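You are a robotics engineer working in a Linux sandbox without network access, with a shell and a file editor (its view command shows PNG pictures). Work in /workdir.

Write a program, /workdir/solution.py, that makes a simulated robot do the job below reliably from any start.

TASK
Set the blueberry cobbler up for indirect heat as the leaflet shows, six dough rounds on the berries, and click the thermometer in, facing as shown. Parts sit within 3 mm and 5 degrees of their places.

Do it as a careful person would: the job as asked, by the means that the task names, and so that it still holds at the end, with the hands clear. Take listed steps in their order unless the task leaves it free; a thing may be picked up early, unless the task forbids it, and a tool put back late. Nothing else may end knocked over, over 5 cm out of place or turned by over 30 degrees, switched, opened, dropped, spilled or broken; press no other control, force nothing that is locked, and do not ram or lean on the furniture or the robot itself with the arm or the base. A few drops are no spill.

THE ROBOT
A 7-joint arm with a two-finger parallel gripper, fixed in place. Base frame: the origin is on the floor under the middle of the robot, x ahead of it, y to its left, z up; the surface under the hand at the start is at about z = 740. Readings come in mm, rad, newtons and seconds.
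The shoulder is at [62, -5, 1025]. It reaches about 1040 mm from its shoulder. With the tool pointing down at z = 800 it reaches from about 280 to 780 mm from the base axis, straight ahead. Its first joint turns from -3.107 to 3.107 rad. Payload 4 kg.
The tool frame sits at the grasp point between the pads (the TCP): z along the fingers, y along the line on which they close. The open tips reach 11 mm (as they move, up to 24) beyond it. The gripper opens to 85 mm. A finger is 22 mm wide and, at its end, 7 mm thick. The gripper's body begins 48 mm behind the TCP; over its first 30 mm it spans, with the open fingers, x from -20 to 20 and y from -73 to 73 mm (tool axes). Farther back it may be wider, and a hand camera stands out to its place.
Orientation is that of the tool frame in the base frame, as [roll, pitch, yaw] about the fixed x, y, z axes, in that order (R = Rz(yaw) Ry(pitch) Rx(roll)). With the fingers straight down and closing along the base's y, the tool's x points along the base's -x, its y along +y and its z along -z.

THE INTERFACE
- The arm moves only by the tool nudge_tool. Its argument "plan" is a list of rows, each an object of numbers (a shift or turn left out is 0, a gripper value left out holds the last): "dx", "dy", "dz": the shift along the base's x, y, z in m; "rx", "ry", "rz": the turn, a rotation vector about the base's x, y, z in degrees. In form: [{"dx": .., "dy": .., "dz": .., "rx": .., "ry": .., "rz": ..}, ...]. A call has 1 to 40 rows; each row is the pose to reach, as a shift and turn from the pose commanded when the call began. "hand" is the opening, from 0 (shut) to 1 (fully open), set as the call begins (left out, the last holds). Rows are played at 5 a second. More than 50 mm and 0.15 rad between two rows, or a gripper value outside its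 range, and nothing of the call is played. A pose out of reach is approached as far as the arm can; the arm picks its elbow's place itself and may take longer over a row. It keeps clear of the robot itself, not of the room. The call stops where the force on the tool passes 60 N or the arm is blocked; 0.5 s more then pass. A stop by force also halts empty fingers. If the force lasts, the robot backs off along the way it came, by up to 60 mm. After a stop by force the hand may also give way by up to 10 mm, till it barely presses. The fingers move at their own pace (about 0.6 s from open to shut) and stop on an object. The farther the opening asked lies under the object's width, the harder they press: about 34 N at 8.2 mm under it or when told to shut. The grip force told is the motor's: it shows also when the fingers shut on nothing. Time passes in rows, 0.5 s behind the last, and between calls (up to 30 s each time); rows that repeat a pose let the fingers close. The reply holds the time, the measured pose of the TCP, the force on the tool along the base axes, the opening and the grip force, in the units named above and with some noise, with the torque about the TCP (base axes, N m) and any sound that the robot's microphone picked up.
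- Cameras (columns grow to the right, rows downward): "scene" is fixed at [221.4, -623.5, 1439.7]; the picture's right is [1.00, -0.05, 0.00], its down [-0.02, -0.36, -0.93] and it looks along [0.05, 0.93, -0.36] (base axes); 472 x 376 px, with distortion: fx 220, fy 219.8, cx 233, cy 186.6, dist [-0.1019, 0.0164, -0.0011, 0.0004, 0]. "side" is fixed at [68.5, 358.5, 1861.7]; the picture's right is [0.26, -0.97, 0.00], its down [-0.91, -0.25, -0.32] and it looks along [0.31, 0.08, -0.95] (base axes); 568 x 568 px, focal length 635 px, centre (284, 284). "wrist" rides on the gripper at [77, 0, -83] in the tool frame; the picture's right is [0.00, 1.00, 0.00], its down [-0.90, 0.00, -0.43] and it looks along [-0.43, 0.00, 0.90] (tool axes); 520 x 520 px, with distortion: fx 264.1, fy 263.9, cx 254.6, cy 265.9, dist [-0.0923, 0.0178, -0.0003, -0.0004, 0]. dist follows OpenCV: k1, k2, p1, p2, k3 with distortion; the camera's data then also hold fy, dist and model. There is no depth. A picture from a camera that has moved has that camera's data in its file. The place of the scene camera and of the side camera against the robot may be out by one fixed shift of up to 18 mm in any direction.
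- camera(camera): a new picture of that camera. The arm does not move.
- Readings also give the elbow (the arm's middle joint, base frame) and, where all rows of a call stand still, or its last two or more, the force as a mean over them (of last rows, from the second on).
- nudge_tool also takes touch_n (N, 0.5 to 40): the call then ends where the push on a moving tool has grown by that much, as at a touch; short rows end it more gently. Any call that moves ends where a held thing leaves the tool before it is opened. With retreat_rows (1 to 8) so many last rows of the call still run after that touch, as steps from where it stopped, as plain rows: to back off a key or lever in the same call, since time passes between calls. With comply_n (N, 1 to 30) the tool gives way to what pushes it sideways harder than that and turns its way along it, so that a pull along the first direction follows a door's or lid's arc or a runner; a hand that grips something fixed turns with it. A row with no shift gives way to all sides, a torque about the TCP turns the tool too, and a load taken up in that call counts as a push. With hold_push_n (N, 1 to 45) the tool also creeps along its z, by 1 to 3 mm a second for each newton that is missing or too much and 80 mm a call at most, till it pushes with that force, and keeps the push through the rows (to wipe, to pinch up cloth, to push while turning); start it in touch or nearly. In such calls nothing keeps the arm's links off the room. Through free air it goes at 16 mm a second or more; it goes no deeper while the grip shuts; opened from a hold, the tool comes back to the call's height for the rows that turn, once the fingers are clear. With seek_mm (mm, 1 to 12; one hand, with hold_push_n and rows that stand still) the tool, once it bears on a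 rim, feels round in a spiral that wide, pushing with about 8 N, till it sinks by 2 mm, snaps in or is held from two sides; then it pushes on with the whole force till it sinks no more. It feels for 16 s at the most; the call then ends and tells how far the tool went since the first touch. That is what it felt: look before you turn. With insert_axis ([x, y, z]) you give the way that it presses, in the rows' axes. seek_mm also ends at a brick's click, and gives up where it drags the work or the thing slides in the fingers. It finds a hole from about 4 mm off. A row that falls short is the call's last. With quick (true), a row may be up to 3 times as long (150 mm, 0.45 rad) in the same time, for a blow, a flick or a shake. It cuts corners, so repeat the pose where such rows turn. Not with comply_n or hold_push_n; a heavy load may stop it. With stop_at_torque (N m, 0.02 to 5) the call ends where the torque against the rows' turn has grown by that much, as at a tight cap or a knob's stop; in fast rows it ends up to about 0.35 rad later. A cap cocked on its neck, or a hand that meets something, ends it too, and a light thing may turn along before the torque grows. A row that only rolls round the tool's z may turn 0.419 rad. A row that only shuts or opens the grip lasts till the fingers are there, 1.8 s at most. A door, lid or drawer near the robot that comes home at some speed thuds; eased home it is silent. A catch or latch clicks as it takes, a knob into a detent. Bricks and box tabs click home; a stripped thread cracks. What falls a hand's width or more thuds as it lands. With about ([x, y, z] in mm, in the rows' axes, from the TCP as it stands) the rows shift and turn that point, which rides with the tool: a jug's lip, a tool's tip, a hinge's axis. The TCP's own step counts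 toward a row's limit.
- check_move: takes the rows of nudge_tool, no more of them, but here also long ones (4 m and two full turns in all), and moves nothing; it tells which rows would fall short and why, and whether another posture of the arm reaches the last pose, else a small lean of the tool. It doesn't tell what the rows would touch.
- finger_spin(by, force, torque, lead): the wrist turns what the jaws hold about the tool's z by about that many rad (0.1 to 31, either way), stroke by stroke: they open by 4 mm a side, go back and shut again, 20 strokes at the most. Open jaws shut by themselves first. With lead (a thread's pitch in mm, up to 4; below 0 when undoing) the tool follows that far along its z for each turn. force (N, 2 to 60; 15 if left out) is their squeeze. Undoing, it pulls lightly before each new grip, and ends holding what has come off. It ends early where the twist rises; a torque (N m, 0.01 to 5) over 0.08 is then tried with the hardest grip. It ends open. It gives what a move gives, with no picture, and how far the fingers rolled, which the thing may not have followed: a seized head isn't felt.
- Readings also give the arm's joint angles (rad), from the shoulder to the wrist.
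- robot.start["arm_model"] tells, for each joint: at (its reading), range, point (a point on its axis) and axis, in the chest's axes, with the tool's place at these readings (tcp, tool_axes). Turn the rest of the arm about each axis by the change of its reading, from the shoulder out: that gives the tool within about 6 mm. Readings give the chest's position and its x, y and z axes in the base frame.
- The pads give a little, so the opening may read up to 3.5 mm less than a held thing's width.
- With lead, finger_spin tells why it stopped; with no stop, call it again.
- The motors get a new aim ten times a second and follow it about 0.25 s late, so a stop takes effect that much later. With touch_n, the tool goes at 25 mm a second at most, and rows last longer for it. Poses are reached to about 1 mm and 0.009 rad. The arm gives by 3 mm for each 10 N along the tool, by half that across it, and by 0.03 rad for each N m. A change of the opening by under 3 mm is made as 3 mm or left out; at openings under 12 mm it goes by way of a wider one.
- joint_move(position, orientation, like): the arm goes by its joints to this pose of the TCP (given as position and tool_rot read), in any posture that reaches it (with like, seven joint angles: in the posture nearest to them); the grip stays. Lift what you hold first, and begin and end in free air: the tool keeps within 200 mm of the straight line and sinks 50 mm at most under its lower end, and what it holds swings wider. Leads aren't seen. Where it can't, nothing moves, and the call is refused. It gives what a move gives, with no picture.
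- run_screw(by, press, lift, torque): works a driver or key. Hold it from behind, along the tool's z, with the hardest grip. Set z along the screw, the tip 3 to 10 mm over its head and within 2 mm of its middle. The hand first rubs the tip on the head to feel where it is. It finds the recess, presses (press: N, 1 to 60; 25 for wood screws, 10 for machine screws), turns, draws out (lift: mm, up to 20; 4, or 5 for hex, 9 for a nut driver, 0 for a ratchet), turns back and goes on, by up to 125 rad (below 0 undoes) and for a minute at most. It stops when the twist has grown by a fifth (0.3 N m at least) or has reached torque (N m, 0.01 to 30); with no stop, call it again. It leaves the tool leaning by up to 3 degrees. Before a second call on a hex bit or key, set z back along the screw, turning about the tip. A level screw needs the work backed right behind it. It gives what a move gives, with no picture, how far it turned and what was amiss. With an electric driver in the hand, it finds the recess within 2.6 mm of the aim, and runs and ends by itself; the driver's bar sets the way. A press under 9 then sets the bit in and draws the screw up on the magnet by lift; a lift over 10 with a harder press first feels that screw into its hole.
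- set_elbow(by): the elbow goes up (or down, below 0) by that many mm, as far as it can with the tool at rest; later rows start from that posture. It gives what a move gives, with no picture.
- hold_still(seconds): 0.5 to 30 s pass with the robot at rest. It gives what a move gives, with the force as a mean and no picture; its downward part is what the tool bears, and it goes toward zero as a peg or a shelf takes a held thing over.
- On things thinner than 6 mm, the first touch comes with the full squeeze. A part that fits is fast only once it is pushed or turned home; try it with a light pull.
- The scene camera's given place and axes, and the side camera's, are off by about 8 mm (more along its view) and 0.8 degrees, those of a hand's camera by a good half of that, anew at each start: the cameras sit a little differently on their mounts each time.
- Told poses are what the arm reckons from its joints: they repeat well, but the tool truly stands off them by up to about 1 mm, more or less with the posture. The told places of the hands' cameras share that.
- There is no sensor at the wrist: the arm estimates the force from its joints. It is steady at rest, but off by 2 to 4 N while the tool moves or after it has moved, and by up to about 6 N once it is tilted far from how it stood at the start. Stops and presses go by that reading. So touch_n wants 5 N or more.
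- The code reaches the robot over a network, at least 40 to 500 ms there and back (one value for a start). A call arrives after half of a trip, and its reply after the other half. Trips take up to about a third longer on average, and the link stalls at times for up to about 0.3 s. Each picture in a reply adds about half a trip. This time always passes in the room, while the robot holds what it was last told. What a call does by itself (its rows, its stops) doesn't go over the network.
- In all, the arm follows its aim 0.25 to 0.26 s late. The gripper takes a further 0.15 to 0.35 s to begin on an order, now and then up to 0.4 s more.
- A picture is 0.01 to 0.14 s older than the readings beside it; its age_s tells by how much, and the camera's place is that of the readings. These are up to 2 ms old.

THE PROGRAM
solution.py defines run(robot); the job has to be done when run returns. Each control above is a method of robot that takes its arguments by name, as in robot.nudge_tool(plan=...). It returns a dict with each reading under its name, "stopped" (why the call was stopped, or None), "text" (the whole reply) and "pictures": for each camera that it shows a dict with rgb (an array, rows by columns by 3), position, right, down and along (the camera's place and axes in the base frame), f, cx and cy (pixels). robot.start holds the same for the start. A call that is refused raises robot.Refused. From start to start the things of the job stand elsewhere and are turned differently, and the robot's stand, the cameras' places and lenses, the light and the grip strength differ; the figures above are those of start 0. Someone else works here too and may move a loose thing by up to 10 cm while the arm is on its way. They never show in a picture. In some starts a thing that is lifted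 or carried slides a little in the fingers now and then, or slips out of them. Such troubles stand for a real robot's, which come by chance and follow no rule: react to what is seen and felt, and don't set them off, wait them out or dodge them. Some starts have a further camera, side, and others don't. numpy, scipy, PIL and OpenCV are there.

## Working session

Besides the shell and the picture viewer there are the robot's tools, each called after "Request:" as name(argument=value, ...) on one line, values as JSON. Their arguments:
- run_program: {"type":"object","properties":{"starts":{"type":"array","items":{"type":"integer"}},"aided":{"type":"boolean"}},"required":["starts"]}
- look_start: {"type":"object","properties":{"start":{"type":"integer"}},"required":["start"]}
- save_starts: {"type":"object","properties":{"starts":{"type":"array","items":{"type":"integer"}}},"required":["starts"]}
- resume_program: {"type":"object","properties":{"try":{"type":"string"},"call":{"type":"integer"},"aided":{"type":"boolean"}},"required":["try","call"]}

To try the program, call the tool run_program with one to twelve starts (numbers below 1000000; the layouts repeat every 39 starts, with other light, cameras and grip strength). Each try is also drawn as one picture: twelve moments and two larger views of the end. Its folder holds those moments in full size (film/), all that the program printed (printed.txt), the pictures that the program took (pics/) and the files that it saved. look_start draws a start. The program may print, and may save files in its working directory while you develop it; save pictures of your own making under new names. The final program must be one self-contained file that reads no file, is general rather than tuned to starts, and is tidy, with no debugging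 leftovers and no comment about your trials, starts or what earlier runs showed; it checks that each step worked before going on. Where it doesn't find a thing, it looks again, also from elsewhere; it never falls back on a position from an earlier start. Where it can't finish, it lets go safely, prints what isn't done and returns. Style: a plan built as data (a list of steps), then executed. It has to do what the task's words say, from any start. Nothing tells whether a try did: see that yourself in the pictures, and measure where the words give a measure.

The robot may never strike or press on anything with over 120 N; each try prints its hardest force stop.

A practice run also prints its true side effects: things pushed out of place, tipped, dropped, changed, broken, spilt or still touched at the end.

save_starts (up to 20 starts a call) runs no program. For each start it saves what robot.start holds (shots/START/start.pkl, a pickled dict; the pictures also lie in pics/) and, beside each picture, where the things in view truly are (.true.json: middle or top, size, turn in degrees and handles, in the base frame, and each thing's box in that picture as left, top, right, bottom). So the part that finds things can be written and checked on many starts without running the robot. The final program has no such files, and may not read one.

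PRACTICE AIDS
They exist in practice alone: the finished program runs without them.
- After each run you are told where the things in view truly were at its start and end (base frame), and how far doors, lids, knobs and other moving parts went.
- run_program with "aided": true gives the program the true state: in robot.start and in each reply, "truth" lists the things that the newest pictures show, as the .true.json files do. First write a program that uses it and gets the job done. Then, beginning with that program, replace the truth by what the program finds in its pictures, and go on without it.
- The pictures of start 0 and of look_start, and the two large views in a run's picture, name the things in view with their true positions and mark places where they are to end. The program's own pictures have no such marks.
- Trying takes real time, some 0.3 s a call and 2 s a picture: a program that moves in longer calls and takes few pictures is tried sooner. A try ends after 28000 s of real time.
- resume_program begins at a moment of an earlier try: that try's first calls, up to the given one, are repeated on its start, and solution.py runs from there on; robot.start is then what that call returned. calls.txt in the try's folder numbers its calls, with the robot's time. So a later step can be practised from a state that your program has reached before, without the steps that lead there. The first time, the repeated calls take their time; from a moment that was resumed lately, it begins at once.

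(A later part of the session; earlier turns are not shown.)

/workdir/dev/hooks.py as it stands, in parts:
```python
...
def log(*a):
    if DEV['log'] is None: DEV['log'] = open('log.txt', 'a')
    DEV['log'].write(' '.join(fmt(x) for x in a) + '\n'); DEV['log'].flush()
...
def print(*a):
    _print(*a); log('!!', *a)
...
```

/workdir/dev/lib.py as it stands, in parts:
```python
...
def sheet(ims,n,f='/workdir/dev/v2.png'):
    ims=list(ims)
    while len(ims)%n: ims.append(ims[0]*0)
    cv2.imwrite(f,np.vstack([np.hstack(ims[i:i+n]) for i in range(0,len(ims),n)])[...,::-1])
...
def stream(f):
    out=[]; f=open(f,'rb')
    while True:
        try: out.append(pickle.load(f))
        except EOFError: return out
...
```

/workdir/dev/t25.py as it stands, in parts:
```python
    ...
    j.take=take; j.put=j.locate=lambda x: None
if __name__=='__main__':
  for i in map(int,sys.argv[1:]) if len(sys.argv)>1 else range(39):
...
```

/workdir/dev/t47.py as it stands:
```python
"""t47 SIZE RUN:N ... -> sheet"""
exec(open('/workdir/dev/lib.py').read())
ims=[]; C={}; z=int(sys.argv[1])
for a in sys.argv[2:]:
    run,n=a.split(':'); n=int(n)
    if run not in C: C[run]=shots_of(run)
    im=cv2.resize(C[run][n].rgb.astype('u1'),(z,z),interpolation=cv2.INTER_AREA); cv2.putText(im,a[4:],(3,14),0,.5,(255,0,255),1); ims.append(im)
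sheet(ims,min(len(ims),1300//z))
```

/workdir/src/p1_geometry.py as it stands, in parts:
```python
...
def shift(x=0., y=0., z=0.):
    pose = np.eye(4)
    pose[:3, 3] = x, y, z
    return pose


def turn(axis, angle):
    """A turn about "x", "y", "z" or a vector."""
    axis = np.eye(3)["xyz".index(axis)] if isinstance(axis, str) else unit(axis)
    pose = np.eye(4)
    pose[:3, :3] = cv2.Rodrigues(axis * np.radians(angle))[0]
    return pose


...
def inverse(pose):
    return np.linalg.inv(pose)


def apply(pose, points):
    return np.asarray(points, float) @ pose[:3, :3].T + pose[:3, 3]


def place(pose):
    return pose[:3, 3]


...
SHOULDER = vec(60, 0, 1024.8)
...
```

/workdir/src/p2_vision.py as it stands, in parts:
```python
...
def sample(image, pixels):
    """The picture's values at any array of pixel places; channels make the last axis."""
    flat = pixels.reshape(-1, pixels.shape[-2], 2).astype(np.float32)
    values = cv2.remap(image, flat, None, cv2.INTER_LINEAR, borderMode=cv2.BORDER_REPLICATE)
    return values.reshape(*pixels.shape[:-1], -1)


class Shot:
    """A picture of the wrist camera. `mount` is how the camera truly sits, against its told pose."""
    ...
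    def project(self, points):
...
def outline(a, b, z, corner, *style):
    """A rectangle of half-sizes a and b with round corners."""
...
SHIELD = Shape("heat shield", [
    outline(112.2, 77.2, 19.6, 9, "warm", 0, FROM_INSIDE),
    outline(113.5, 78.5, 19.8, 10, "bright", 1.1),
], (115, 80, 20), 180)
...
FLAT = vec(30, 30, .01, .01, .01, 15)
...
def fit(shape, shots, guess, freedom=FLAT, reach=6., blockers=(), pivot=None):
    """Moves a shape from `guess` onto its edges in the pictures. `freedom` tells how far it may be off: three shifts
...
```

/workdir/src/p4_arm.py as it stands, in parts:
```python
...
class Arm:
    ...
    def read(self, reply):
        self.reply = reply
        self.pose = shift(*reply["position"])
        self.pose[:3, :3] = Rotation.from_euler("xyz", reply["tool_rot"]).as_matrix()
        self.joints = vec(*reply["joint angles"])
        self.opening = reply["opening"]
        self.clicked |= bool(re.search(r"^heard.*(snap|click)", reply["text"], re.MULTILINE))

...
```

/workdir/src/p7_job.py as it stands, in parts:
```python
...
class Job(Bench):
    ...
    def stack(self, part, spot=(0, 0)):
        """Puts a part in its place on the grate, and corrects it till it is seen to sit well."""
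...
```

```bash
cd /workdir; cat src/p2_vision.py | sed -n 1,330p
```

```text
# ---------------------------------------------------------------------------------------------------- pictures

def warmth(rgb):
    return 250 * (rgb[..., :1] - rgb[..., 2:]) / (rgb.sum(-1, keepdims=True) + 40)


CUES = {
    "dark": lambda rgb: -rgb.mean(-1, keepdims=True),
    "bright": lambda rgb: rgb[..., :2].mean(-1, keepdims=True),
    "steel": lambda rgb: 2 * rgb[..., 2:],
    "copper": lambda rgb: 2 * (rgb[..., :1] - rgb[..., 2:]),
    "dough": lambda rgb: rgb @ np.float32([[-.8], [2.1], [-.9]]),
    "warm": warmth,
    "blue": lambda rgb: -warmth(rgb),
    "any": lambda rgb: rgb / 3 ** .5,
}
AXES = (1, 0), (0, 1)


def sample(image, pixels):
    """The picture's values at any array of pixel places; channels make the last axis."""
    flat = pixels.reshape(-1, pixels.shape[-2], 2).astype(np.float32)
    values = cv2.remap(image, flat, None, cv2.INTER_LINEAR, borderMode=cv2.BORDER_REPLICATE)
    return values.reshape(*pixels.shape[:-1], -1)


class Shot:
    """A picture of the wrist camera. `mount` is how the camera truly sits, against its told pose."""

    def __init__(self, picture, opening, mount):
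        self.rgb = np.asarray(picture["rgb"], np.float32)
        self.focal = vec(picture["f"], picture.get("fy", picture["f"]))
        self.centre = vec(picture["cx"], picture["cy"])
        self.distortion = vec(*picture.get("dist", np.zeros(5)))
        self.told = shift(*picture["position"])
        self.told[:3, :3] = Rotation.from_matrix(np.c_[picture["right"], picture["down"], picture["along"]]).as_matrix()
        self.tool = self.told @ inverse(CAMERA)
        self.opening = opening
        self.seat(mount)

    def seat(self, mount):
        """Takes on the camera's mount (None while unknown) and masks the hand out."""
        self.pose = self.told if mount is None else self.told @ mount
        self.eye = place(self.pose)
        self.free = np.zeros(self.rgb.shape[:2], np.uint8)
        self.free[5:-5, 5:-5] = 1
        rim = 56 if mount is None else 9
        blocks = [[(x, y, z) for x in (-24, 24) for y in (-40, 40) for z in (-48, -70)]]
        sections = finger_sections(self.opening)[:-1]
        for side in (-1, 1):
            for pair in zip(sections, sections[1:]):
                blocks.append([(x * half, side * y, z) for z, half, *ys in pair for y in ys for x in (-1, 1)])
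        for block in blocks:
            hull = cv2.convexHull(self.project(apply(self.tool, block)).astype(np.int32))
            cv2.fillConvexPoly(self.free, hull, 0)
            cv2.polylines(self.free, [hull], True, 0, rim)

    def project(self, points):
        c = (points - self.eye) @ self.pose[:3, :3]
        x, y = (c[..., i] / np.maximum(c[..., 2], 1) for i in (0, 1))
        k1, k2, p1, p2, k3 = self.distortion
        r2 = np.minimum(x * x + y * y, 4)
        g = 1 + r2 * (k1 + r2 * (k2 + r2 * k3))
        return self.centre + self.focal * np.stack([x * g + 2 * p1 * x * y + p2 * (r2 + 2 * x * x),
                                                    y * g + 2 * p2 * x * y + p1 * (r2 + 2 * y * y)], -1)

    def rays(self, pixels):
        """The lines of sight through pixels, in the camera's axes."""
        flat = ((pixels - self.centre) / self.focal).reshape(-1, 1, 2)
        ideal = cv2.undistortPointsIter(flat, np.eye(3), self.distortion, None, None, (3, 30, 1e-9))[:, 0]
        return unit(np.c_[ideal, np.ones(len(ideal))])

    def shows(self, pixels):
        column, row = (np.clip(pixels[..., i], 0, self.free.shape[1 - i] - 1).astype(int) for i in (0, 1))
        return self.free[row, column] > 0

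    def colours(self, points):
        """The colours of those of the points that are in view."""
        pixels = self.project(points)
        return sample(self.rgb, pixels)[self.shows(pixels)]

    def cue(self, name):
        return cv2.GaussianBlur(CUES[name](self.rgb), (0, 0), .6)

    @lru_cache(10)
    def falls(self, cue):
        image = self.cue(cue)
        return [cv2.Sobel(image, cv2.CV_32F, *order, scale=-1 / 8) for order in AXES]

    def slope(self, cue, pixels, normals):
        """How steeply the cue falls along `normals`; for "any", how steeply the colour changes."""
        fall = sum(sample(image, pixels) * normals[:, None, i, None] for i, image in enumerate(self.falls(cue)))
        return np.linalg.norm(fall, axis=-1) if cue == "any" else fall[..., 0]


# ---------------------------------------------------------------------------------------------------- shapes

# Points along a part's edges, each with the edge's direction and the way outwards, in which the `cue` falls. A `rib`
# of that half-width falls on both sides. The edge is only seen where the line of sight, outwards over upwards, has
# a slope within `view`.
Edges = namedtuple("Edges", "points along outward cue rib view")
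# A shape's `edges` are a list of those, or a function that gives the list for the place of the eye.
Shape = namedtuple("Shape", "name edges size symmetry")
ALWAYS, FROM_INSIDE = (-np.inf, np.inf), (-np.inf, 0)


def line(a, b, cue, rib=0., view=ALWAYS, spacing=6.):
    a, b = vec(*a), vec(*b)
    count = max(2, int(np.linalg.norm(b - a) / spacing))
    along = np.tile(unit(b - a), (count, 1))
    points = a + (b - a) * ((np.arange(count) + .5) / count)[:, None]
    return Edges(points, along, unit(np.cross(along, UP)), cue, rib, view)


def arc(centre, radius, cue, rib=0., view=ALWAYS, span=(0, 360), spacing=2.):
    count = max(2, int(np.radians(span[1] - span[0]) * radius / spacing))
    angle = np.radians(span[0] + (span[1] - span[0]) * (np.arange(count) + .5) / count)
    outward = np.c_[np.cos(angle), np.sin(angle), 0 * angle]
    return Edges(vec(*centre) + radius * outward, np.cross(UP, outward), outward, cue, rib, view)


def join(*pieces):
    return Edges(*(np.vstack([piece[i] for piece in pieces]) for i in range(3)), *pieces[0][3:])


def outline(a, b, z, corner, *style):
    """A rectangle of half-sizes a and b with round corners."""
    pieces = []
    for k, (x, y) in enumerate([(a, b), (b, a)] * 2):
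        quarter = turn("z", 90 * k)
        pieces.append(line(*apply(quarter, [(x, corner - y, z), (x, y - corner, z)]), *style, spacing=4.))
        if corner:
            middle = apply(quarter, (x - corner, y - corner, z))
            pieces.append(arc(middle, corner, *style, span=(90 * k, 90 * k + 90), spacing=4.))
    return join(*pieces)


ROUND_BODY = np.vstack([arc((0, 0, z), radius, "dough").points for z, radius in ((-10, 21.3), (2, 22.6), (10, 20.5))])


def round_edges(eye):
    """The edges that a dough round shows to the eye: its silhouette, and where a face meets the side."""
    flat = unit(ROUND_BODY - eye) @ np.linalg.svd(eye[None])[2][1:].T
    ring = cv2.convexHull(flat.astype(np.float32), returnPoints=False)[:, 0]
    ring = np.r_[ring, ring[0]]
    run = np.r_[0, np.cumsum(np.linalg.norm(np.diff(flat[ring], axis=0), axis=1))]
    points = np.stack([np.interp(np.linspace(0, run[-1], 61)[1:], run, values) for values in ROUND_BODY[ring].T], 1)
    edges = [Edges(points, unit(np.roll(points, 1, 0) - np.roll(points, -1, 0)), unit(points), "dough", 0, ALWAYS)]
    if abs(unit(eye)[2]) > .5:
        z, radius = (10, 19.95) if eye[2] > 0 else (-10, 20.65)
        edges.append(arc((0, 0, z), radius, "bright", 0, (.15, np.inf)))
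    return edges


GRATE_TOP, SOCKET_TOP = 18., 34.
SOCKET_PLACE = vec(130.5, -78, SOCKET_TOP)
GRATE = Shape("grate", [
    outline(145.7, 95.9, 16.6, 0, "dark", 0, FROM_INSIDE),
    join(*[line((x, -62, 17.6), (x, 62, 17.6), "steel", 4.5, spacing=12.) for x in np.arange(-6, 7) * 20.1]),
], (146, 96, 26), 180)
SOCKET = Shape("socket", [arc((0, 0, 0), 10.3, "any", spacing=1.5), arc((0, 0, -2.2), 3.3, "dark", spacing=.8)],
               (11, 11, 0), 0)
SHIELD = Shape("heat shield", [
    outline(112.2, 77.2, 19.6, 9, "warm", 0, FROM_INSIDE),
    outline(113.5, 78.5, 19.8, 10, "bright", 1.1),
], (115, 80, 20), 180)
TRIVET = Shape("trivet", [
    outline(107, 72, 25.2, 0, "any", 1.4),
    join(*[line((x, -66, 28.2), (x, 66, 28.2), "any", 1.3, spacing=8.) for x in np.arange(-4, 5) * 22]),
], (110, 75, 30), 180)
HELD_TRIVET = TRIVET._replace(edges=[edges._replace(rib=rib) for edges, rib in zip(TRIVET.edges, (2.4, 1.6))])
SHIELD_RIM = SHIELD._replace(edges=[outline(113.5, 78.5, 19.8, 10, "copper", 1.3)])
TRIVET_FRAME = TRIVET._replace(edges=[outline(107, 72, 25.2, 0, "steel", 1.6)])
TRIVET_FRONT = TRIVET._replace(edges=[
    line((-104, -72.3, 25.2), (104, -72.3, 25.2), "steel", 1.6, spacing=4.),
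    join(*[line((x, -67, 28.2), (x, -55, 28.2), "steel", 1.6, spacing=2.) for x in np.arange(-4, 5) * 22],
         *[line((x, -68, 25.2), (x, -44, 25.2), "steel", 1.6, spacing=1.) for x in (-107, 107)])])
DISH = Shape("dish", [
    outline(91, 62.7, 48.7, 21, "blue", 2.6),
    join(*[line((x, -14, 46), (x, 14, 46), "blue", 4., spacing=4.) for x in (-121, 121)],
         *[line((97 * s, y, 46), (110 * s, y, 46), "blue", 4., spacing=4.) for s in (-1, 1) for y in (-24, 24)]),
], (127, 65, 52), 180)
ROUND = Shape("dough round", round_edges, (22, 22, 10), 0)
ROUND_FROM_AFAR = ROUND._replace(edges=[arc((0, 0, 9.5), 21, "dough")])
ROUND_ON_EDGE = Shape("round on its edge", [outline(11, 22, 0, 5, "dough")], (11, 22, 0), 180)
ROUND_FACE = ROUND._replace(edges=[arc((0, 0, 10), 20.9, "dough", 0, (-np.inf, -.22), spacing=1.),
                                   arc((0, 0, 10), 20.3, "bright", 0, (.15, np.inf), spacing=1.)])
DIAL = Shape("dial", [arc((0, 0, 7), 21.3, "any")], (23, 23, 7), 0)
STEM = [line((25, 0, 0), (34, 0, 0), "any", 3.8, spacing=.7), line((42, 0, 0), (51, 0, 0), "any", 2.8, spacing=.7),
        join(*[line((38, 4.5 * s, 1), (38, 7.5 * s, 1), "any", 2.3, spacing=.5) for s in (-1, 1)])]
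THERMOMETER = Shape("thermometer", DIAL.edges + STEM, (54, 23, 7), 360)
COLLAR = [join(*[line(*[(x, 8 * side * np.sin(b), 8 * np.cos(b)) for b in (a, a + .2)], "any")
                 for side in (-1, 1) for a in np.arange(*span, .2)])
          for x, span in ((39.5, (.4, 1.3)), (34.5, (1.9, 2.6)))]
TIP = join(*[line((52.5, 2.5 * side, 0), (55.3, .3 * side, 0), "any", spacing=.4) for side in (-1, 1)])
HELD_THERMOMETER = THERMOMETER._replace(edges=[arc((0, 0, 7), 21, "any", spacing=4.), *STEM[:2], *COLLAR, TIP])
BOARD = Shape("board", [outline(115, 65, 7.5, 0, "warm")], (115, 65, 8), 180)
BLOCK = Shape("block", [outline(30, 30, 22, 0, "any"), arc((0, 0, 22), 4, "dark", spacing=1.5)], (30, 30, 22), 90)
SHEET = [(-210, 0, 0), (210, 0, 0), (210, 135, 265), (-210, 135, 265)]
LEAFLET = Shape("leaflet", [line(SHEET[i], SHEET[(i + 1) % 4], "steel", spacing=12.) for i in range(4)],
                (210, 30, 265), 360)
LEAFLET_FOOT = LEAFLET._replace(edges=LEAFLET.edges[:1])


# ---------------------------------------------------------------------------------------------------- finding things

# `support` is the share of the edge in view that the pictures bear out, `doubt` the worst error to expect of the place.
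Sighting = namedtuple("Sighting", "pose support doubt")
UNSEEN = Sighting(None, 0., np.inf)
Match = namedtuple("Match", "shot points normals found weight")

FLAT = vec(30, 30, .01, .01, .01, 15)
LEVEL = vec(30, 30, 10, .01, .01, 15)
LOOSE = vec(30, 30, 10, 15, 15, 15)
NO_SPIN = vec(1, 1, 1, 1, 1, .001)
AS_IT_IS, UPSIDE_DOWN = np.eye(4), turn("x", 180)
STEEP = 40.


def hidden(eye, points, blockers):
    """Which of the points lie behind the top of one of the blockers, given as (pose, size)."""
    behind = np.zeros(len(points), bool)
    for pose, (a, b, top) in blockers:
        start, ends = apply(inverse(pose), eye), apply(inverse(pose), points)
        share = (top - start[2]) / np.minimum(ends[:, 2] - start[2], -1e-6)
        cross = start + (ends - start) * share[:, None]
        behind |= (share < 1) & (abs(cross[:, 0]) < a + 2) & (abs(cross[:, 1]) < b + 2)
    return behind


def match_edges(shot, edges, pose, reach, blockers=()):
    """Looks for each edge point in the picture, up to `reach` pixels to either side of where it should be."""
    points, along, outward = apply(pose, edges.points), edges.along @ pose[:3, :3].T, edges.outward @ pose[:3, :3].T
    pixels = shot.project(points)
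    way = unit(shot.project(points + along) - pixels)
    normals = np.c_[way[:, 1], -way[:, 0]]
    normals *= np.where(((shot.project(points + outward) - pixels) * normals).sum(1) < 0, -1, 1)[:, None]
    across = unit(np.cross(along, points - shot.eye))
    half = abs(((shot.project(points + edges.rib * across) - pixels) * normals).sum(1))[:, None]
    seen = shot.shows(pixels + normals * (half + 1)) & shot.shows(pixels - normals * (half + 1))
    seen &= ~hidden(shot.eye, points, blockers)
    sight = shot.eye - points
    slant = (sight * outward).sum(1) / (abs(sight @ pose[:3, 2]) + 1e-6)
    seen &= (edges.view[0] < slant) & (slant < edges.view[1])
    if not seen.any():
        return None
    pixels, normals, half = pixels[seen], normals[seen], half[seen]
    steps = np.arange(-reach - .5, reach + .6, .5)
    strength = shot.slope(edges.cue, pixels[:, None] + normals[:, None] * (steps + half)[..., None], normals)
    if edges.rib:
        other = shot.slope(edges.cue, pixels[:, None] + normals[:, None] * (steps - half)[..., None], -normals)
        strength = (np.sqrt(np.maximum(strength, 0) + 1) + np.sqrt(np.maximum(other, 0) + 1)) ** 2 / 4 - 1
    peaks = (strength[:, 1:-1] >= strength[:, :-2]) & (strength[:, 1:-1] > strength[:, 2:])
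    best = np.argmax(peaks * strength[:, 1:-1] / (1 + (steps[1:-1] / reach) ** 2), 1)
    rows = np.arange(len(best))
    left, top, right = (strength[rows, best + k] for k in range(3))
    offset = steps[best + 1] + np.clip(.25 * (left - right) / np.minimum(left - 2 * top + right, -1e-6), -.5, .5)
    weight = peaks[rows, best] * np.clip((top - 1.5) / 3, 0, 1)
    return Match(shot, edges.points[seen], normals, (pixels * normals).sum(1) + offset, weight)


def misses(matches, pose):
    return np.concatenate([(m.shot.project(apply(pose, m.points)) * m.normals).sum(1) - m.found for m in matches])


def fit(shape, shots, guess, freedom=FLAT, reach=6., blockers=(), pivot=None):
    """Moves a shape from `guess` onto its edges in the pictures. `freedom` tells how far it may be off: three shifts
    and three turns, in its own frame or that of the `pivot`."""
    pivot = guess if pivot is None else pivot
    rest = inverse(pivot) @ guess
    step = np.zeros(6)
    while True:
        pose = pivot @ twist(step) @ rest
        matches = [match_edges(shot, edges, pose, reach, blockers) for shot in shots for edges in (
            shape.edges(apply(inverse(pose), shot.eye)) if callable(shape.edges) else shape.edges)]
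        matches = [m for m in matches if m is not None]
        if not matches:
            return Sighting(guess, 0., np.inf)
        weight = np.concatenate([m.weight for m in matches])
        miss = misses(matches, pose)
        slopes = np.stack([misses(matches, pivot @ twist(step + .05 * e) @ rest) - miss for e in np.eye(6)], 1) / .05
        change = np.zeros(6)
        for _ in range(4):
            trust = weight / (1 + ((miss + slopes @ change) / (reach / 3.5)) ** 2) ** 2
            normal = slopes.T * trust @ slopes + np.diag(freedom ** -2.)
            change = -np.linalg.solve(normal, slopes.T @ (trust * miss) + step / freedom ** 2)
        step += change
        if reach <= 2:
            support = np.mean(weight * (abs(miss + slopes @ change) < 1))
            doubt = np.sqrt(np.linalg.eigvalsh(np.linalg.inv(normal)[:3, :3]).max())
            return Sighting(pivot @ twist(step) @ rest, support, doubt)
        reach *= .8


def plan_view(shots, cue, plane, extent, cell):
    """The direction of the cue's edges, as complex numbers, on a grid in the x and y of the pose `plane`."""
    ticks = np.arange(-extent, extent, cell)
    grid = apply(plane, np.stack([*np.meshgrid(ticks, ticks), np.zeros((len(ticks),) * 2)], -1))
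    total, weights = 0, 1e-9
    for shot in shots:
        pixels = np.vstack([np.float32(shot.project(rows)) for rows in np.array_split(grid, 16)])
        image = cv2.GaussianBlur(sample(shot.cue(cue), pixels), (0, 0), .6)
        fall = -(cv2.Sobel(image, cv2.CV_32F, 1, 0) + 1j * cv2.Sobel(image, cv2.CV_32F, 0, 1)) / 8
        if cue == "any":
            fall = (fall ** 2).sum(-1)
        sharpness = apply(inverse(plane), shot.eye)[2] * 300 ** 2 / np.linalg.norm(grid - shot.eye, axis=-1) ** 3
        weight = shot.shows(pixels) * np.float32(sharpness) ** 2
        total = total + weight * fall / (abs(fall) + (16 if cue == "any" else 4))
        weights = weights + weight
    return total / weights


def search(shape, shots, plane, radius, count, taken=()):
    """The likeliest poses of a shape that lies on a plane, within `radius` of the origin of the pose `plane`, and not
    in one of the `taken` places, given as (pose, size)."""
    cell = 3. if max(shape.size) > 80 else 2.
    extent = radius + np.hypot(*shape.size[:2]) + 10
    top = plane @ shift(z=shape.edges[0].points[0, 2])
    views = {cue: plan_view(shots, cue, top, extent, cell) for cue in {edges.cue for edges in shape.edges}}
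    side = len(next(iter(views.values())))
    size = (fft.next_fast_len(side),) * 2
    spectra = {cue: fft.fft2(view.astype(np.complex64), size) for cue, view in views.items()}
    best, angles = np.full((side, side), -1.), np.zeros((side, side))
    for angle in np.arange(0, max(shape.symmetry, 1), 1.2 * np.degrees(cell / np.hypot(*shape.size[:2])) * 1.5):
        overlap = 0
        for edges in shape.edges:
            spin = np.exp(1j * np.radians(angle))
            points, outward = (spin * (v[:, 0] + 1j * v[:, 1]) for v in (edges.points, edges.outward))
```

```bash
cd /workdir; sed -n 33,112p runs/049_start100/log.txt | cut -c1-200; python3 dev/t47.py 640 049_start100:28 049_start100:34
```

```text
== the heat shield on the grate t 71.60
    seek heat shield (0.93 0.93 0.67 0.64 0.63 0.62)
  #16 top heat shield [447.7 744.3 740.4] tilt 0.0 err [-0.3  0.3  0.4] yaw 0.2 truetilt 0
  way 14.00
  grip heat shield lean 24 (0.16 0.67)
  #17 there heat shield 81 0.94 (1.66 0.58)
  #17 near heat shield [447.7 744.3 740.4] tilt 0.0 err [-0.3  0.3  0.4] yaw 0.2 truetilt 0
  #18 there heat shield 54 0.94 (1.03 0.77)
  shut 3.20 30.50 (1.70 0.50 1.30) [ 0.5  0.4 -0.1]
  #19 hold (0.91 False [ 0.7  0.1 -0.5] [-0.8 -0.7 -0.6]) 3.20 30.80 err [-0.6 -0.1  1.6] yaw 0.6 truetilt 2
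  way 20.00
  #20 hold (0.83 False [ 0.2 -0.2  1.2] [-1.7 -0.1 -0.4]) 3.20 30.00 err [ 1.9 -0.9 -1.2] yaw -0.3 truetilt 1
    nudge 103.80 stopped in row 5: the force on the tool changed by ()  (5.90 0.98) (1.40 -2.30 1.20) 2.90 30.80
  lowered [-0.5 -0.8  4.7] [ 1.  -0.9  2.7] 1.20 2.90 30.80
  grate 0.98 (0.68 0.09)
  #21 sits heat shield (0 0) 0.88 miss 0.58 [-0.6 -0.1] err [-0.9  1.  -0.2] yaw -0.1 truetilt 0
== the trivet in the shield t 113.00
    seek trivet (0.99 0.99 0.99 0.74 0.73 0.68)
  #22 top trivet [529.9  53.3 740.4] tilt 0.0 err [0.9 0.3 0.4] yaw 0.4 truetilt 0
  way 16.61
  grip trivet lean 0 (0.00 0.09)
  #23 there trivet 93 0.90 (0.47 0.34)
  #23 near trivet [529.9  53.3 740.4] tilt 0.0 err [0.9 0.3 0.4] yaw 0.4 truetilt 0
  #24 there trivet 65 0.80 (0.94 0.40)
  shut 48.10 35.00 (1.50 -1.10 0.70) [-0.1 -0.3  0.4]
  #25 hold (0.85 False [ 0.2 -0.1  1.8] [-0.3  0.   0.2]) 48.10 34.30 err [ 1.2  0.2 -1. ] yaw 0.5 truetilt 0
  way 16.22
  #26 hold (0.82 False [ 0.3 -0.1  1.5] [ 0.2 -0.  -0. ]) 48.10 34.80 err [ 1.   0.9 -0.5] yaw -0.1 truetilt 1
  lowered [ 0.  -0.1 -0. ] [ 0.3 -0.1 -0.2] 4.90 48.10 35.30
  grate 0.99 (0.19 0.09)
  #27 sits trivet (0 0) 0.88 miss 1.00 [-0.9  0.4] err [-0.4  0.5  0.6] yaw -0.2 truetilt 0
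  #28 beneath heat shield 0.96 [6.4 0.1] miss 6.41 err [-0.6 -5.4 -0.3] yaw -0.2 truetilt 0 before err [-0.9  1.  -0.2] yaw -0.1 truetilt 0
    seek trivet (0.91)
  #29 top trivet [485.  458.9 761.6] tilt 0.0 err [ 0.  -0.1  0.6] yaw -0.3 truetilt 0
  way 17.20
  grip trivet lean 0 (0.00 0.10)
  #30 there trivet 93 0.89 (0.49 0.54)
  #30 near trivet [485.  458.9 761.6] tilt 0.0 err [ 0.  -0.1  0.6] yaw -0.3 truetilt 0
  #31 there trivet 65 0.82 (0.68 0.43)
  shut 48.10 34.50 (0.90 -0.40 1.00) [0.5 0.5 0.1]
  #32 hold (0.71 False [ 0.5 -0.1  1.5] [-0.   0.6 -0.1]) 48.10 34.20 err [ 0.5  1.  -0.5] yaw 0.1 truetilt 0
  way 17.22
  #33 hold (0.85 False [ 0.7 -0.2  1.5] [-0.2  0.2  0. ]) 48.10 35.20 err [ 1.4  0.4 -1. ] yaw 0.4 truetilt 0
  lowered [-0.   0.1  0. ] [0.8 0.2 0.1] 3.70 48.10 34.90
  grate 0.99 (0.15 0.03)
  #34 sits heat shield (0 0) 0.69 miss 9.20 [-0.5 -9.2] err [-0.8 -8.1  0.8] yaw -0.1 truetilt 0
    seek heat shield (0.93 0.70 0.62 0.59)
  #35 top heat shield [485.8 458.4 757.8] tilt 0.0 err [-0.2  0.4  0.8] yaw -0.2 truetilt 0
  way 20.00
  grip heat shield lean 0 (0.00 0.48)
  #36 there heat shield 78 0.93 (1.38 0.21)
  #36 near heat shield [485.8 458.4 757.8] tilt 0.0 err [-0.2  0.4  0.8] yaw -0.2 truetilt 0
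  #37 there heat shield 52 0.96 (0.75 0.53)
  shut 3.20 30.20 (2.90 -1.50 1.20) [ 0.8 -0.1 -0.7]
  #38 hold (0.94 False [ 0.1 -0.1  1. ] [ 0.9 -0.2 -0.3]) 3.20 30.50 err [ 1.3  0.4 -0.2] yaw 0.2 truetilt 1
  way 20.00
  #39 hold (0.90 False [-0.  -0.2  0.5] [ 1.1 -0.1 -0.3]) 3.20 30.40 err [ 1.5  0.8 -0. ] yaw -0.2 truetilt 1
  lowered [ 0.3 -0.3  1.5] [ 1.  -0.1 -0.1] 4.60 3.20 30.10
  grate 0.99 (0.03 0.01)
  #40 sits heat shield (0 0) 0.94 miss 0.84 [-0.8  0.3] err [-0.1  1.4  0.8] yaw -0.0 truetilt 0
    seek trivet (0.98 0.98 0.98 0.83 0.74 0.72)
  #41 top trivet [529.7  54.8 740.4] tilt 0.0 err [ 0.7 -0.2  0.4] yaw -0.4 truetilt 0
  way 16.93
  grip trivet lean 0 (0.00 0.09)
  #42 there trivet 93 0.92 (0.45 0.31)
  #42 near trivet [529.7  54.8 740.4] tilt 0.0 err [ 0.7 -0.2  0.4] yaw -0.4 truetilt 0
  #43 there trivet 65 0.81 (0.76 0.29)
  shut 48.10 34.80 (1.40 -2.50 1.80) [-0.1 -0.1 -0.2]
  #44 hold (0.86 False [0.4 0.  1.8] [-0.3  0.2 -0.3]) 48.10 34.90 err [ 1.5  0.3 -1.5] yaw -0.4 truetilt 0
  way 16.21
  #45 hold (0.83 False [ 0.5 -0.4  0.3] [-1.   0.  -0.4]) 48.10 34.60 err [0.5 0.6 0.8] yaw 0.1 truetilt 0
  lowered [-0.   0.5 -0. ] [ 0.2  0.9 -0.2] 3.40 48.10 34.70
  grate 0.98 (0.12 0.09)
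  #46 sits trivet (0 0) 0.89 miss 1.56 [-1.   1.2] err [-0.5  0.3  0.6] yaw -0.0 truetilt 0
  #47 beneath heat shield 0.96 [6.3 0. ] miss 6.00 err [ 0.1 -4.9  0.8] yaw -0.2 truetilt 0 before err [-0.1  1.4  0.8] yaw -0.0 truetilt 0
    seek trivet (0.91)
  #48 top trivet [485.1 459.9 761.6] tilt 0.0 err [ 0.1 -0.1  0.6] yaw -0.1 truetilt 0
  way 17.25
  grip trivet lean 0 (0.00 0.10)
  #49 there trivet 93 0.89 (0.70 0.47)
```

View /workdir/dev/v2.png

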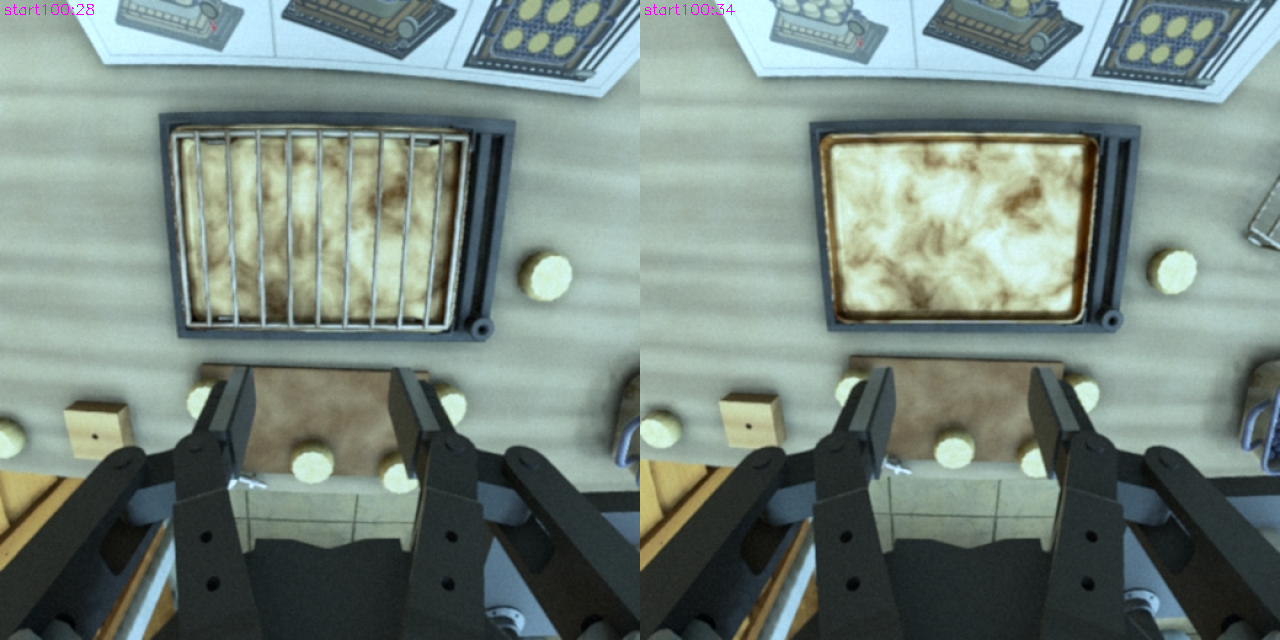

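```bash
cd /workdir; sed -n 330,520p src/p2_vision.py; grep -l "beneath heat" runs/*/log.txt | wc -l; ls runs/04[3-9]*/shots.pkl | wc -l; nproc; free -g
```

```text
            points, outward = (spin * (v[:, 0] + 1j * v[:, 1]) for v in (edges.points, edges.outward))
            template = np.zeros(size, np.complex64)
            for way in (outward, -outward) if edges.rib else (outward,):
                cells = (points + edges.rib * way) / cell
                index = np.round(cells.imag).astype(int), np.round(cells.real).astype(int)
                np.add.at(template, index, (way ** 2 if edges.cue == "any" else way) / (2 if edges.rib else 1))
            overlap = overlap + spectra[edges.cue] * np.conj(fft.fft2(template))
        score = fft.ifft2(overlap).real[:side, :side]
        angles[score > best] = angle
        best = np.maximum(best, score)
    x, y = np.meshgrid(*[np.arange(side) * cell - extent] * 2)
    best[np.hypot(x, y) > radius] = -1
    for pose, size in taken:
        local = apply(inverse(pose) @ plane, np.stack([x, y, 0 * x], -1))
        best[(abs(local[..., :2]) < vec(*size[:2]) + min(shape.size[:2]) / 2).all(-1)] = -1
    poses = []
    for _ in range(count):
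        at = np.unravel_index(best.argmax(), best.shape)
        if best[at] <= 0:
            break
        poses.append(plane @ shift(x[at], y[at]) @ turn("z", angles[at]))
        best[np.hypot(x - x[at], y - y[at]) < 15] = -1
    return poses


def best_pair(shots, shape, pose):
    """Two shots that show a shape at this pose large and complete, if possible from places well apart."""
    points = apply(pose, shape.edges[0].points)

    def worth(shot):
        sight = shot.eye - place(pose)
        return shot.shows(shot.project(points)).mean() ** 3 * sight[2] / np.linalg.norm(sight) ** 3
    first, *others = sorted(shots, key=worth, reverse=True)
    others.sort(key=lambda shot: worth(shot) * min(np.linalg.norm(shot.eye - first.eye) + 20, 120), reverse=True)
    return [first, *others[:1]]


def best_fit(shape, shots, guesses, *how):
    return max((fit(shape, shots, guess, *how) for guess in guesses), key=attrgetter("support"), default=UNSEEN)


def fit_grate(shape, shots, centre, radius, freedom):
    """Finds the grate near `centre`. A fit may catch on the next bar or the frame's inner edge, so it tries those."""
    best = best_fit(shape, shots, search(shape, shots, shift(*centre), radius, 4), freedom)
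    while best.pose is not None:
        guesses = [best.pose @ shift(x, y) for x, y in product((-20, 0, 20), (-10, 0, 10)) if x or y]
        other = best_fit(shape, shots, guesses, freedom)
        if other.support < best.support + .02:
            break
        best = other
    return best


def fit_round(shots, guess, sides):
    """Fits a round with one of these sides up. One that doesn't fit well at once may lean in any direction."""
    best = fit(ROUND, shots, guess, LOOSE * NO_SPIN)
    if not .4 < best.support < .9 or STEEP < tilt(guess) < 180 - STEEP:
        return best
    upright = shift(*place(best.pose)) @ turn("z", yaw(guess))
    leans = [upright, *(upright @ turn(turn("z", angle)[:3, 0], 20) for angle in range(0, 360, 45))]
    other = best_fit(ROUND, shots, [lean @ side for lean in leans for side in sides], LOOSE * NO_SPIN, 4.)
    return other if other.support > best.support + .02 else best


def shows_underside(shots, pose):
    """Whether a round that lies flat is upside down: its underside is a little wider than its top."""
    wider = []
    for shot in shots:
        face = fit(ROUND_FACE, [shot], pose, FLAT * NO_SPIN, 3.).pose
        pixel = np.linalg.norm(shot.eye - place(face)) / shot.focal[0]
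        matches = [match_edges(shot, edges, face, 2.5) for edges in ROUND_FACE.edges]
        wider += [-pixel * np.median(misses([m], face)[m.weight > .5])
                  for m in matches if m and (m.weight > .5).sum() > 6]
    return len(wider) > 1 and np.mean(wider) > .13


def true_side_up(shots, pose, before):
    """Which way up a fallen round is: told by its face where it lies flat, by how it was before where it stands."""
    upright = pose if tilt(pose) < 90 else pose @ UPSIDE_DOWN
    if tilt(upright) < 1:
        over = shows_underside(shots, upright)
    else:
        over = tilt(upright) > STEEP and upright[:3, 2] @ before[:3, 2] < 0
    return upright @ UPSIDE_DOWN if over else upright


def tumbled(shape, shots, foot, radius):
    """Likely poses of a large part that has fallen and may lean on something, near a point on the table."""
    sightings = []
    for height, slope in product((15, 35, 55, 75), (0, 12, 24, 36)):
        for angle in np.linspace(0, 360, max(slope // 2, 1), endpoint=False):
            plane = shift(*foot + height * UP) @ turn(turn("z", angle)[:3, 0], slope)
            sightings += [fit(shape, shots, guess, LOOSE, 8.) for guess in search(shape, shots[:1], plane, radius, 1)]
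    sightings.sort(key=attrgetter("support"), reverse=True)
    return [fit(shape, shots, sighting.pose, LOOSE, 12.).pose for sighting in sightings[:10]]


def tumbled_rounds(shots, foot, radius, heights):
    """Likely poses of a round that has fallen and may stand on its edge or lean on something."""
    poses = []
    for plane in (shift(*foot + height * UP) for height in heights):
        poses += [pose @ turn("y", angle) for pose in search(ROUND_ON_EDGE, shots, plane, radius, 8)
                  for angle in (60, 90, -60)]
        poses += search(ROUND_FROM_AFAR, shots, plane, radius, 8)
    return [pose for pose in poses if any(is_dough(shot, pose) for shot in shots)]


def top_colours(shot, pose, height, radius):
    rings = [arc((0, 0, height), radius * share, "any", spacing=1.).points for share in (.25, .5, .75, 1)]
    return shot.colours(apply(pose, np.vstack(rings)))


def is_dough(shot, pose):
    """Whether the top is pale yellow, or as nearly so as it can look where the picture is burnt out."""
    colours = top_colours(shot, shift(*place(pose)), 10 * abs(pose[2, 2]), 12)
    if not len(colours):
        return False
    red, green, blue = np.median(colours, 0)
    return green - blue > (2 if green > 253 else .05 * green) and red - green < .6 * (green - blue)


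def shows_print(shot, pose):
    """Whether the thermometer's side that the pose calls its top is the printed one rather than the plain back."""
    grey = top_colours(shot, pose, 7, 16).mean(1)
    return np.percentile(abs(np.diff(grey)), 93) > .11 * np.median(grey)


def plain_discs(shot, radius, height):
    """Poses that a plain disc at about this height would have, if it were one of the smooth ovals in the picture."""
    image = cv2.GaussianBlur(shot.rgb, (0, 0), .8)
    rough = np.linalg.norm([cv2.Sobel(image, cv2.CV_32F, *order, scale=1 / 8) for order in AXES], axis=(0, 3))
    poses = []
    for limit in (2.5, 5):
        smooth = cv2.morphologyEx(np.uint8(rough < limit) * shot.free, cv2.MORPH_OPEN, np.ones((3, 3), np.uint8))
        for contour in cv2.findContours(smooth, cv2.RETR_LIST, cv2.CHAIN_APPROX_NONE)[0]:
            if not 40 < len(contour) < 400:
                continue
            rays = shot.rays(contour[:, 0].astype(float)) @ shot.pose[:3, :3].T
            sight = unit(rays.mean(0))
            far = (height - shot.eye[2]) / sight[2]
            if not 0 < far < 600:
                continue
            u = unit(np.cross(sight, (1, 0, 0)))
            v = np.cross(sight, u)
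            flat = far * rays / (rays @ sight)[:, None] @ np.c_[u, v]
            (x, y), axes, angle = cv2.fitEllipse(flat.astype(np.float32))
            aligned = np.exp(-1j * np.radians(angle)) * (flat - (x, y)) @ (1, 1j)
            ragged = np.std(2 * np.hypot(aligned.real / axes[0], aligned.imag / axes[1]))
            minor, major = vec(*axes) + 4 * far / shot.focal[0]
            if ragged > .08 or abs(major / 2 / radius - 1) > .15:
                continue
            aside = (u * np.cos(np.radians(angle)) + v * np.sin(np.radians(angle))) * np.sqrt(major ** 2 - minor ** 2)
            poses += [shift(*shot.eye + far * sight + x * u + y * v)
                      @ turn(np.cross(UP, normal), np.degrees(np.arccos(normal[2])))
                      for normal in (unit(side * aside - minor * sight) for side in (-1, 1)) if normal[2] > .6]
    return poses


def aim_stem(shots, dial):
    """Turns a lying thermometer about its dial to where the stem shows best, and tells how well it shows."""
    poses = np.array([dial @ turn("z", a) @ turn("y", b) for a in range(0, 360, 3) for b in (-8, 0, 8)])
    if tilt(dial) > 22:
        poses = poses[poses[:, 2, 0] > .85 * np.sin(np.radians(tilt(dial)))]
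    total = 0
    for shot in shots:
        contrasts = []
        for edges in STEM:
            points = edges.points @ poses[:, :3, :3].transpose(0, 2, 1) + poses[:, None, :3, 3]
            along = edges.along @ poses[:, :3, :3].transpose(0, 2, 1)
            aside = unit(np.cross(along, points - shot.eye)) * (edges.rib + 2.2)
            middle, left, right = (sample(shot.rgb, shot.project(points + k * aside)) for k in (0, 1, -1))
            ridge = np.maximum(((middle - left) * (middle - right)).sum(-1), 0) ** .5
            contrast = np.minimum(3 * ridge / ((middle + left + right).mean(-1) + 1), .6)
            contrasts.append((contrast * shot.shows(shot.project(points))).mean(1))
        total = total + np.mean(np.sqrt(contrasts), 0) ** 2 / len(shots)
    return poses[total.argmax()], total.max()


def fit_thermometer(shots, guess):
    """Fits a lying thermometer: the dial first, then the stem."""
    dial = fit(DIAL, shots, guess, vec(10, 10, 5, 5, 5, .01), 5.)
    pose, stem = aim_stem(shots, dial.pose)
    whole = fit(THERMOMETER, shots, pose, vec(10, 10, 5, 2, 2, 5), 3.)
    return whole._replace(support=(dial.support + whole.support) / 2 * min(stem / .25, 1))
41
50
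2
               total        used        free      shared  buff/cache   available
Mem:               3           0           3           0           0           3
Swap:              0           0           0
```

```bash
cd /workdir; cat > dev/t84.py <<'E'
"""collects the shots of the 'beneath' checks and of the shield's inspection"""
exec(open('/workdir/dev/lib.py').read())
import re
out=[]
for f in sorted(glob.glob('/workdir/runs/04[3-9]*/log.txt')):
    run=f.split('/')[-2]
    if not os.path.exists(f'/workdir/runs/{run}/shots.pkl'): continue
    L=re.findall(r'#(\d+) (beneath|sits) (heat shield|trivet)',open(f).read())
    L=[l for l in L if l[0:3][1:]!=('sits','trivet')]
    if run=='049_start100': L=L[:12]
    if not L: continue
    try: D=stream(f'/workdir/runs/{run}/shots.pkl')
    except Exception as e: print(run,e); continue
    mount=D[-1]['mount']; by={d['n']:d for d in D}
    for n,kind,name in L:
        d=by.get(int(n))
        if d is not None: out.append((run,int(n),kind,name,d,mount))
pickle.dump(out,open('/workdir/dev/beneath.pkl','wb'))
import collections; print(collections.Counter((o[2],o[3]) for o in out))
print(out[0][4]['truth'][:3])
E
python3 dev/t84.py
```

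```text
Counter({('beneath', 'heat shield'): 66, ('beneath', 'trivet'): 62, ('sits', 'heat shield'): 58})
[{'name': 'iron baking grate', 'centre': [530.0, 435.0, 757.0], 'size': [292.0, 192.0, 34.0], 'yaw': -90.0, 'tilt': 0, 'foot_top_z': [740.0, 774.0]}, {'name': 'heat shield', 'centre': [531.0, 449.0, 767.0], 'size': [230.0, 160.0, 20.0], 'yaw': -90.0, 'tilt': 0, 'foot_top_z': [757.0, 777.0]}, {'name': 'wire trivet', 'centre': [550.0, 143.0, 755.0], 'size': [219.0, 149.0, 30.0], 'yaw': -90.0, 'tilt': 0, 'foot_top_z': [740.0, 770.0]}]
```

```bash
cd /workdir; cat > dev/t85.py <<'E'
exec(open('/workdir/dev/lib.py').read())
D=pickle.load(open('/workdir/dev/beneath.pkl','rb'))
def load(o):
    run,n,kind,name,d,mount=o
    pic=dict(d['pic']); pic['rgb']=cv2.imdecode(pic['rgb'],1)
    s=Shot(pic,d['opening'],mount); s.truth=d['truth']
    key='shield' if name=='heat shield' else 'trivet'
    t=[t for t in d['truth'] if key in t['name']][0]
    pose=shift(*t['centre'][:2],757.4 if key=='shield' else 761.2)@turn('z',t['yaw'])
    if pose[:3,1]@(place(pose)-SHOULDER)<0: pose=pose@turn('z',180)
    return s,pose,t
if __name__=='__main__':
    ims=[]; seen=set()
    for o in D:
        if o[2:4]!=('beneath','heat shield') or o[0] in seen: continue
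        seen.add(o[0])
        if o[0][:3]<'048': continue
        s,pose,t=load(o)
        rows=[]
        for xs in ((-128,-88),(88,128)):
            g=np.stack([*np.meshgrid(np.arange(*xs,.4),np.arange(95,-95,-.8)),np.full((238,100),19.8)],-1)
            rows.append(sample(s.rgb,s.project(apply(pose,g))).astype('u1'))
        im=np.hstack(rows).copy(); cv2.putText(im,o[0][9:],(3,14),0,.5,(255,0,255),1); ims.append(im)
    sheet(ims,6)
E
python3 dev/t85.py
```

```text
(no output)
```

View /workdir/dev/v2.png

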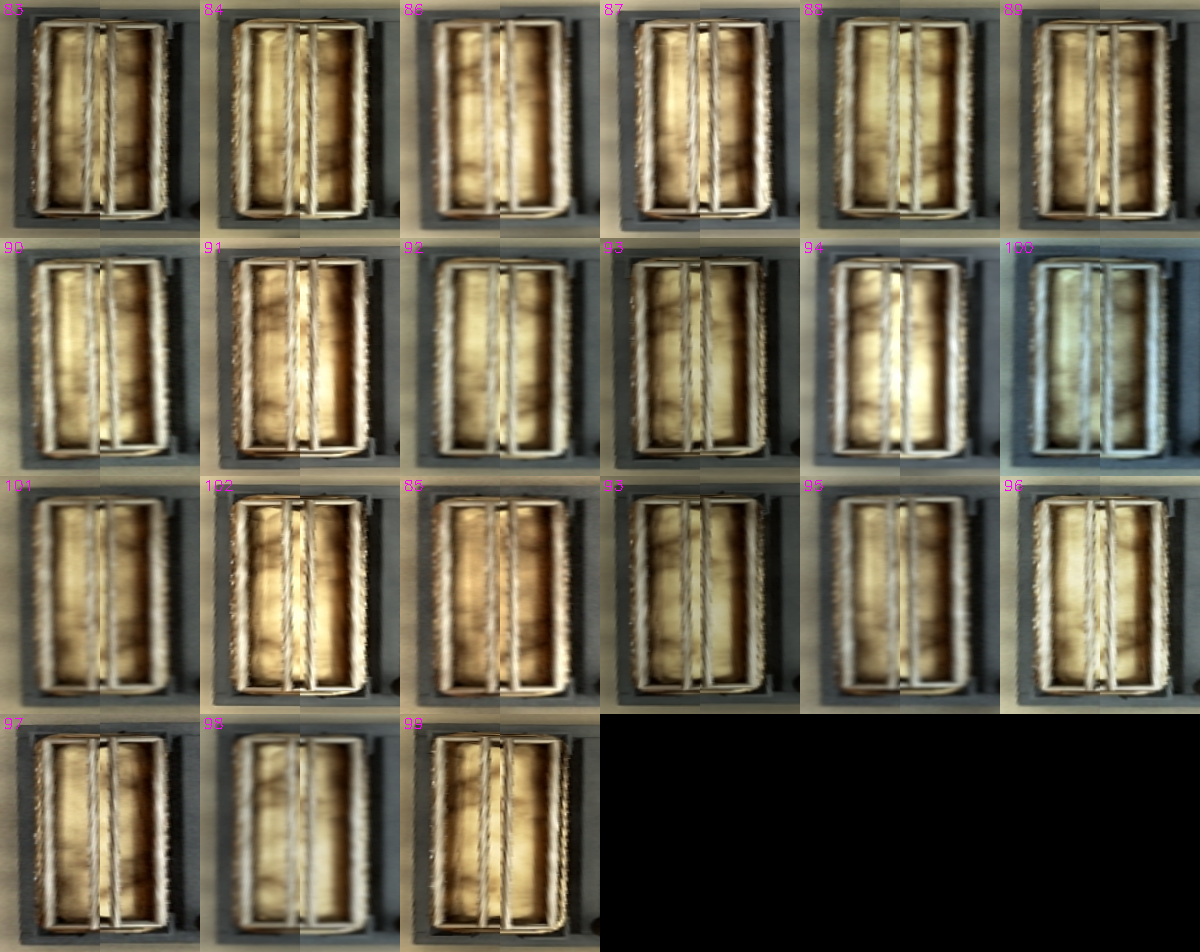

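```bash
cd /workdir; cat > dev/t86.py <<'E'
exec(open('/workdir/dev/t85.py').read().split("if __name__")[0])
V={
 'copper rib':[outline(113.5,78.5,19.8,10,"copper",1.3)],
 'warm rib':[outline(113.5,78.5,19.8,10,"warm",1.3)],
 'warm step':[outline(115,80,19.8,11,"warm")],
 'bright step':[outline(115,80,19.8,11,"bright")],
 'copper rib+warm step':[outline(113.5,78.5,19.8,10,"copper",1.3),outline(115,80,19.8,11,"warm")],
 'copper rib+bright step':[outline(113.5,78.5,19.8,10,"copper",1.3),outline(115,80,19.8,11,"bright")],
}
rng=np.random.default_rng(0)
R={k:[] for k in V}; names=[]
for o in D:
    if o[2:4]!=('beneath','heat shield') or o[0][:3]<'045': continue
    s,pose,t=load(o)
    if t['tilt']>1: continue
    names.append(o[:2])
    for k,e in V.items():
        sh=SHIELD._replace(edges=e)
        F=[fit(sh,[s],pose@shift(x,y),FLAT,3.) for x in range(-12,13,4) for y in (-4,0,4)]
        E=np.array([place(inverse(pose)@f.pose)[:2] for f in F]); S=np.array([f.support for f in F])
        good=np.hypot(*E.T)<2.6
        b=S.argmax()
        R[k].append((*E[b],S[good].max() if good.any() else 0,S[~good].max() if (~good).any() else 0))
for k,r in R.items():
    r=np.array(r); m=r[:,2]-r[:,3]; ok=m>0
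    print(k,len(r),'wrong',(~ok).sum(),'margin pct',np.percentile(m,[0,5,20,50]),'good sup',np.percentile(r[:,2],[0,5,50]),'err mean',r[ok,:2].mean(0),'sd',r[ok,:2].std(0))
    print('    ',[(names[i],r[i].round(2).tolist()) for i in np.argsort(m)[:2]])
E
time python3 dev/t86.py
```

```text
copper rib 42 wrong 4 margin pct [-0.12 -0.08  0.06  0.1 ] good sup [0.43 0.82 0.98] err mean [0.01 0.03] sd [0.73 0.49]
     [(('049_start100', 47), [5.04, -0.01, 0.83, 0.95]), (('049_start100', 85), [5.0, 0.35, 0.82, 0.93])]
warm rib 42 wrong 8 margin pct [-0.05 -0.03  0.    0.02] good sup [0.41 0.56 0.72] err mean [-0.49  0.11] sd [1.02 0.74]
     [(('048_start91', 20), [7.43, 1.15, 0.7, 0.75]), (('049_start95', 24), [-7.71, 1.32, 0.66, 0.7])]
warm step 42 wrong 7 margin pct [-0.24 -0.03  0.01  0.04] good sup [0.41 0.53 0.69] err mean [-0.86  0.12] sd [0.7  0.59]
     [(('046_start70', 28), [2.71, -1.51, 0.41, 0.65]), (('049_start100', 85), [-2.74, 0.83, 0.65, 0.75])]
bright step 42 wrong 4 margin pct [-0.08 -0.03  0.02  0.06] good sup [0.48 0.53 0.7 ] err mean [ 0.05 -0.25] sd [0.9  0.49]
     [(('046_start70', 28), [13.7, 0.36, 0.52, 0.6]), (('046_start70', 40), [13.74, 0.95, 0.61, 0.67])]
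copper rib+warm step 42 wrong 3 margin pct [-0.09 -0.02  0.1   0.13] good sup [0.39 0.72 0.84] err mean [-0.16  0.06] sd [0.74 0.5 ]
     [(('046_start70', 28), [4.1, -1.57, 0.39, 0.48]), (('049_start100', 47), [4.96, 0.02, 0.81, 0.85])]
copper rib+bright step 42 wrong 0 margin pct [0.02 0.1  0.14 0.17] good sup [0.47 0.74 0.82] err mean [-0.09 -0.04] sd [0.76 0.51]
     [(('046_start70', 28), [0.15, 0.3, 0.47, 0.46]), (('049_start97', 22), [1.01, -0.1, 0.73, 0.68])]
real	0m26.717s
user	0m26.313s
sys	0m0.126s
```

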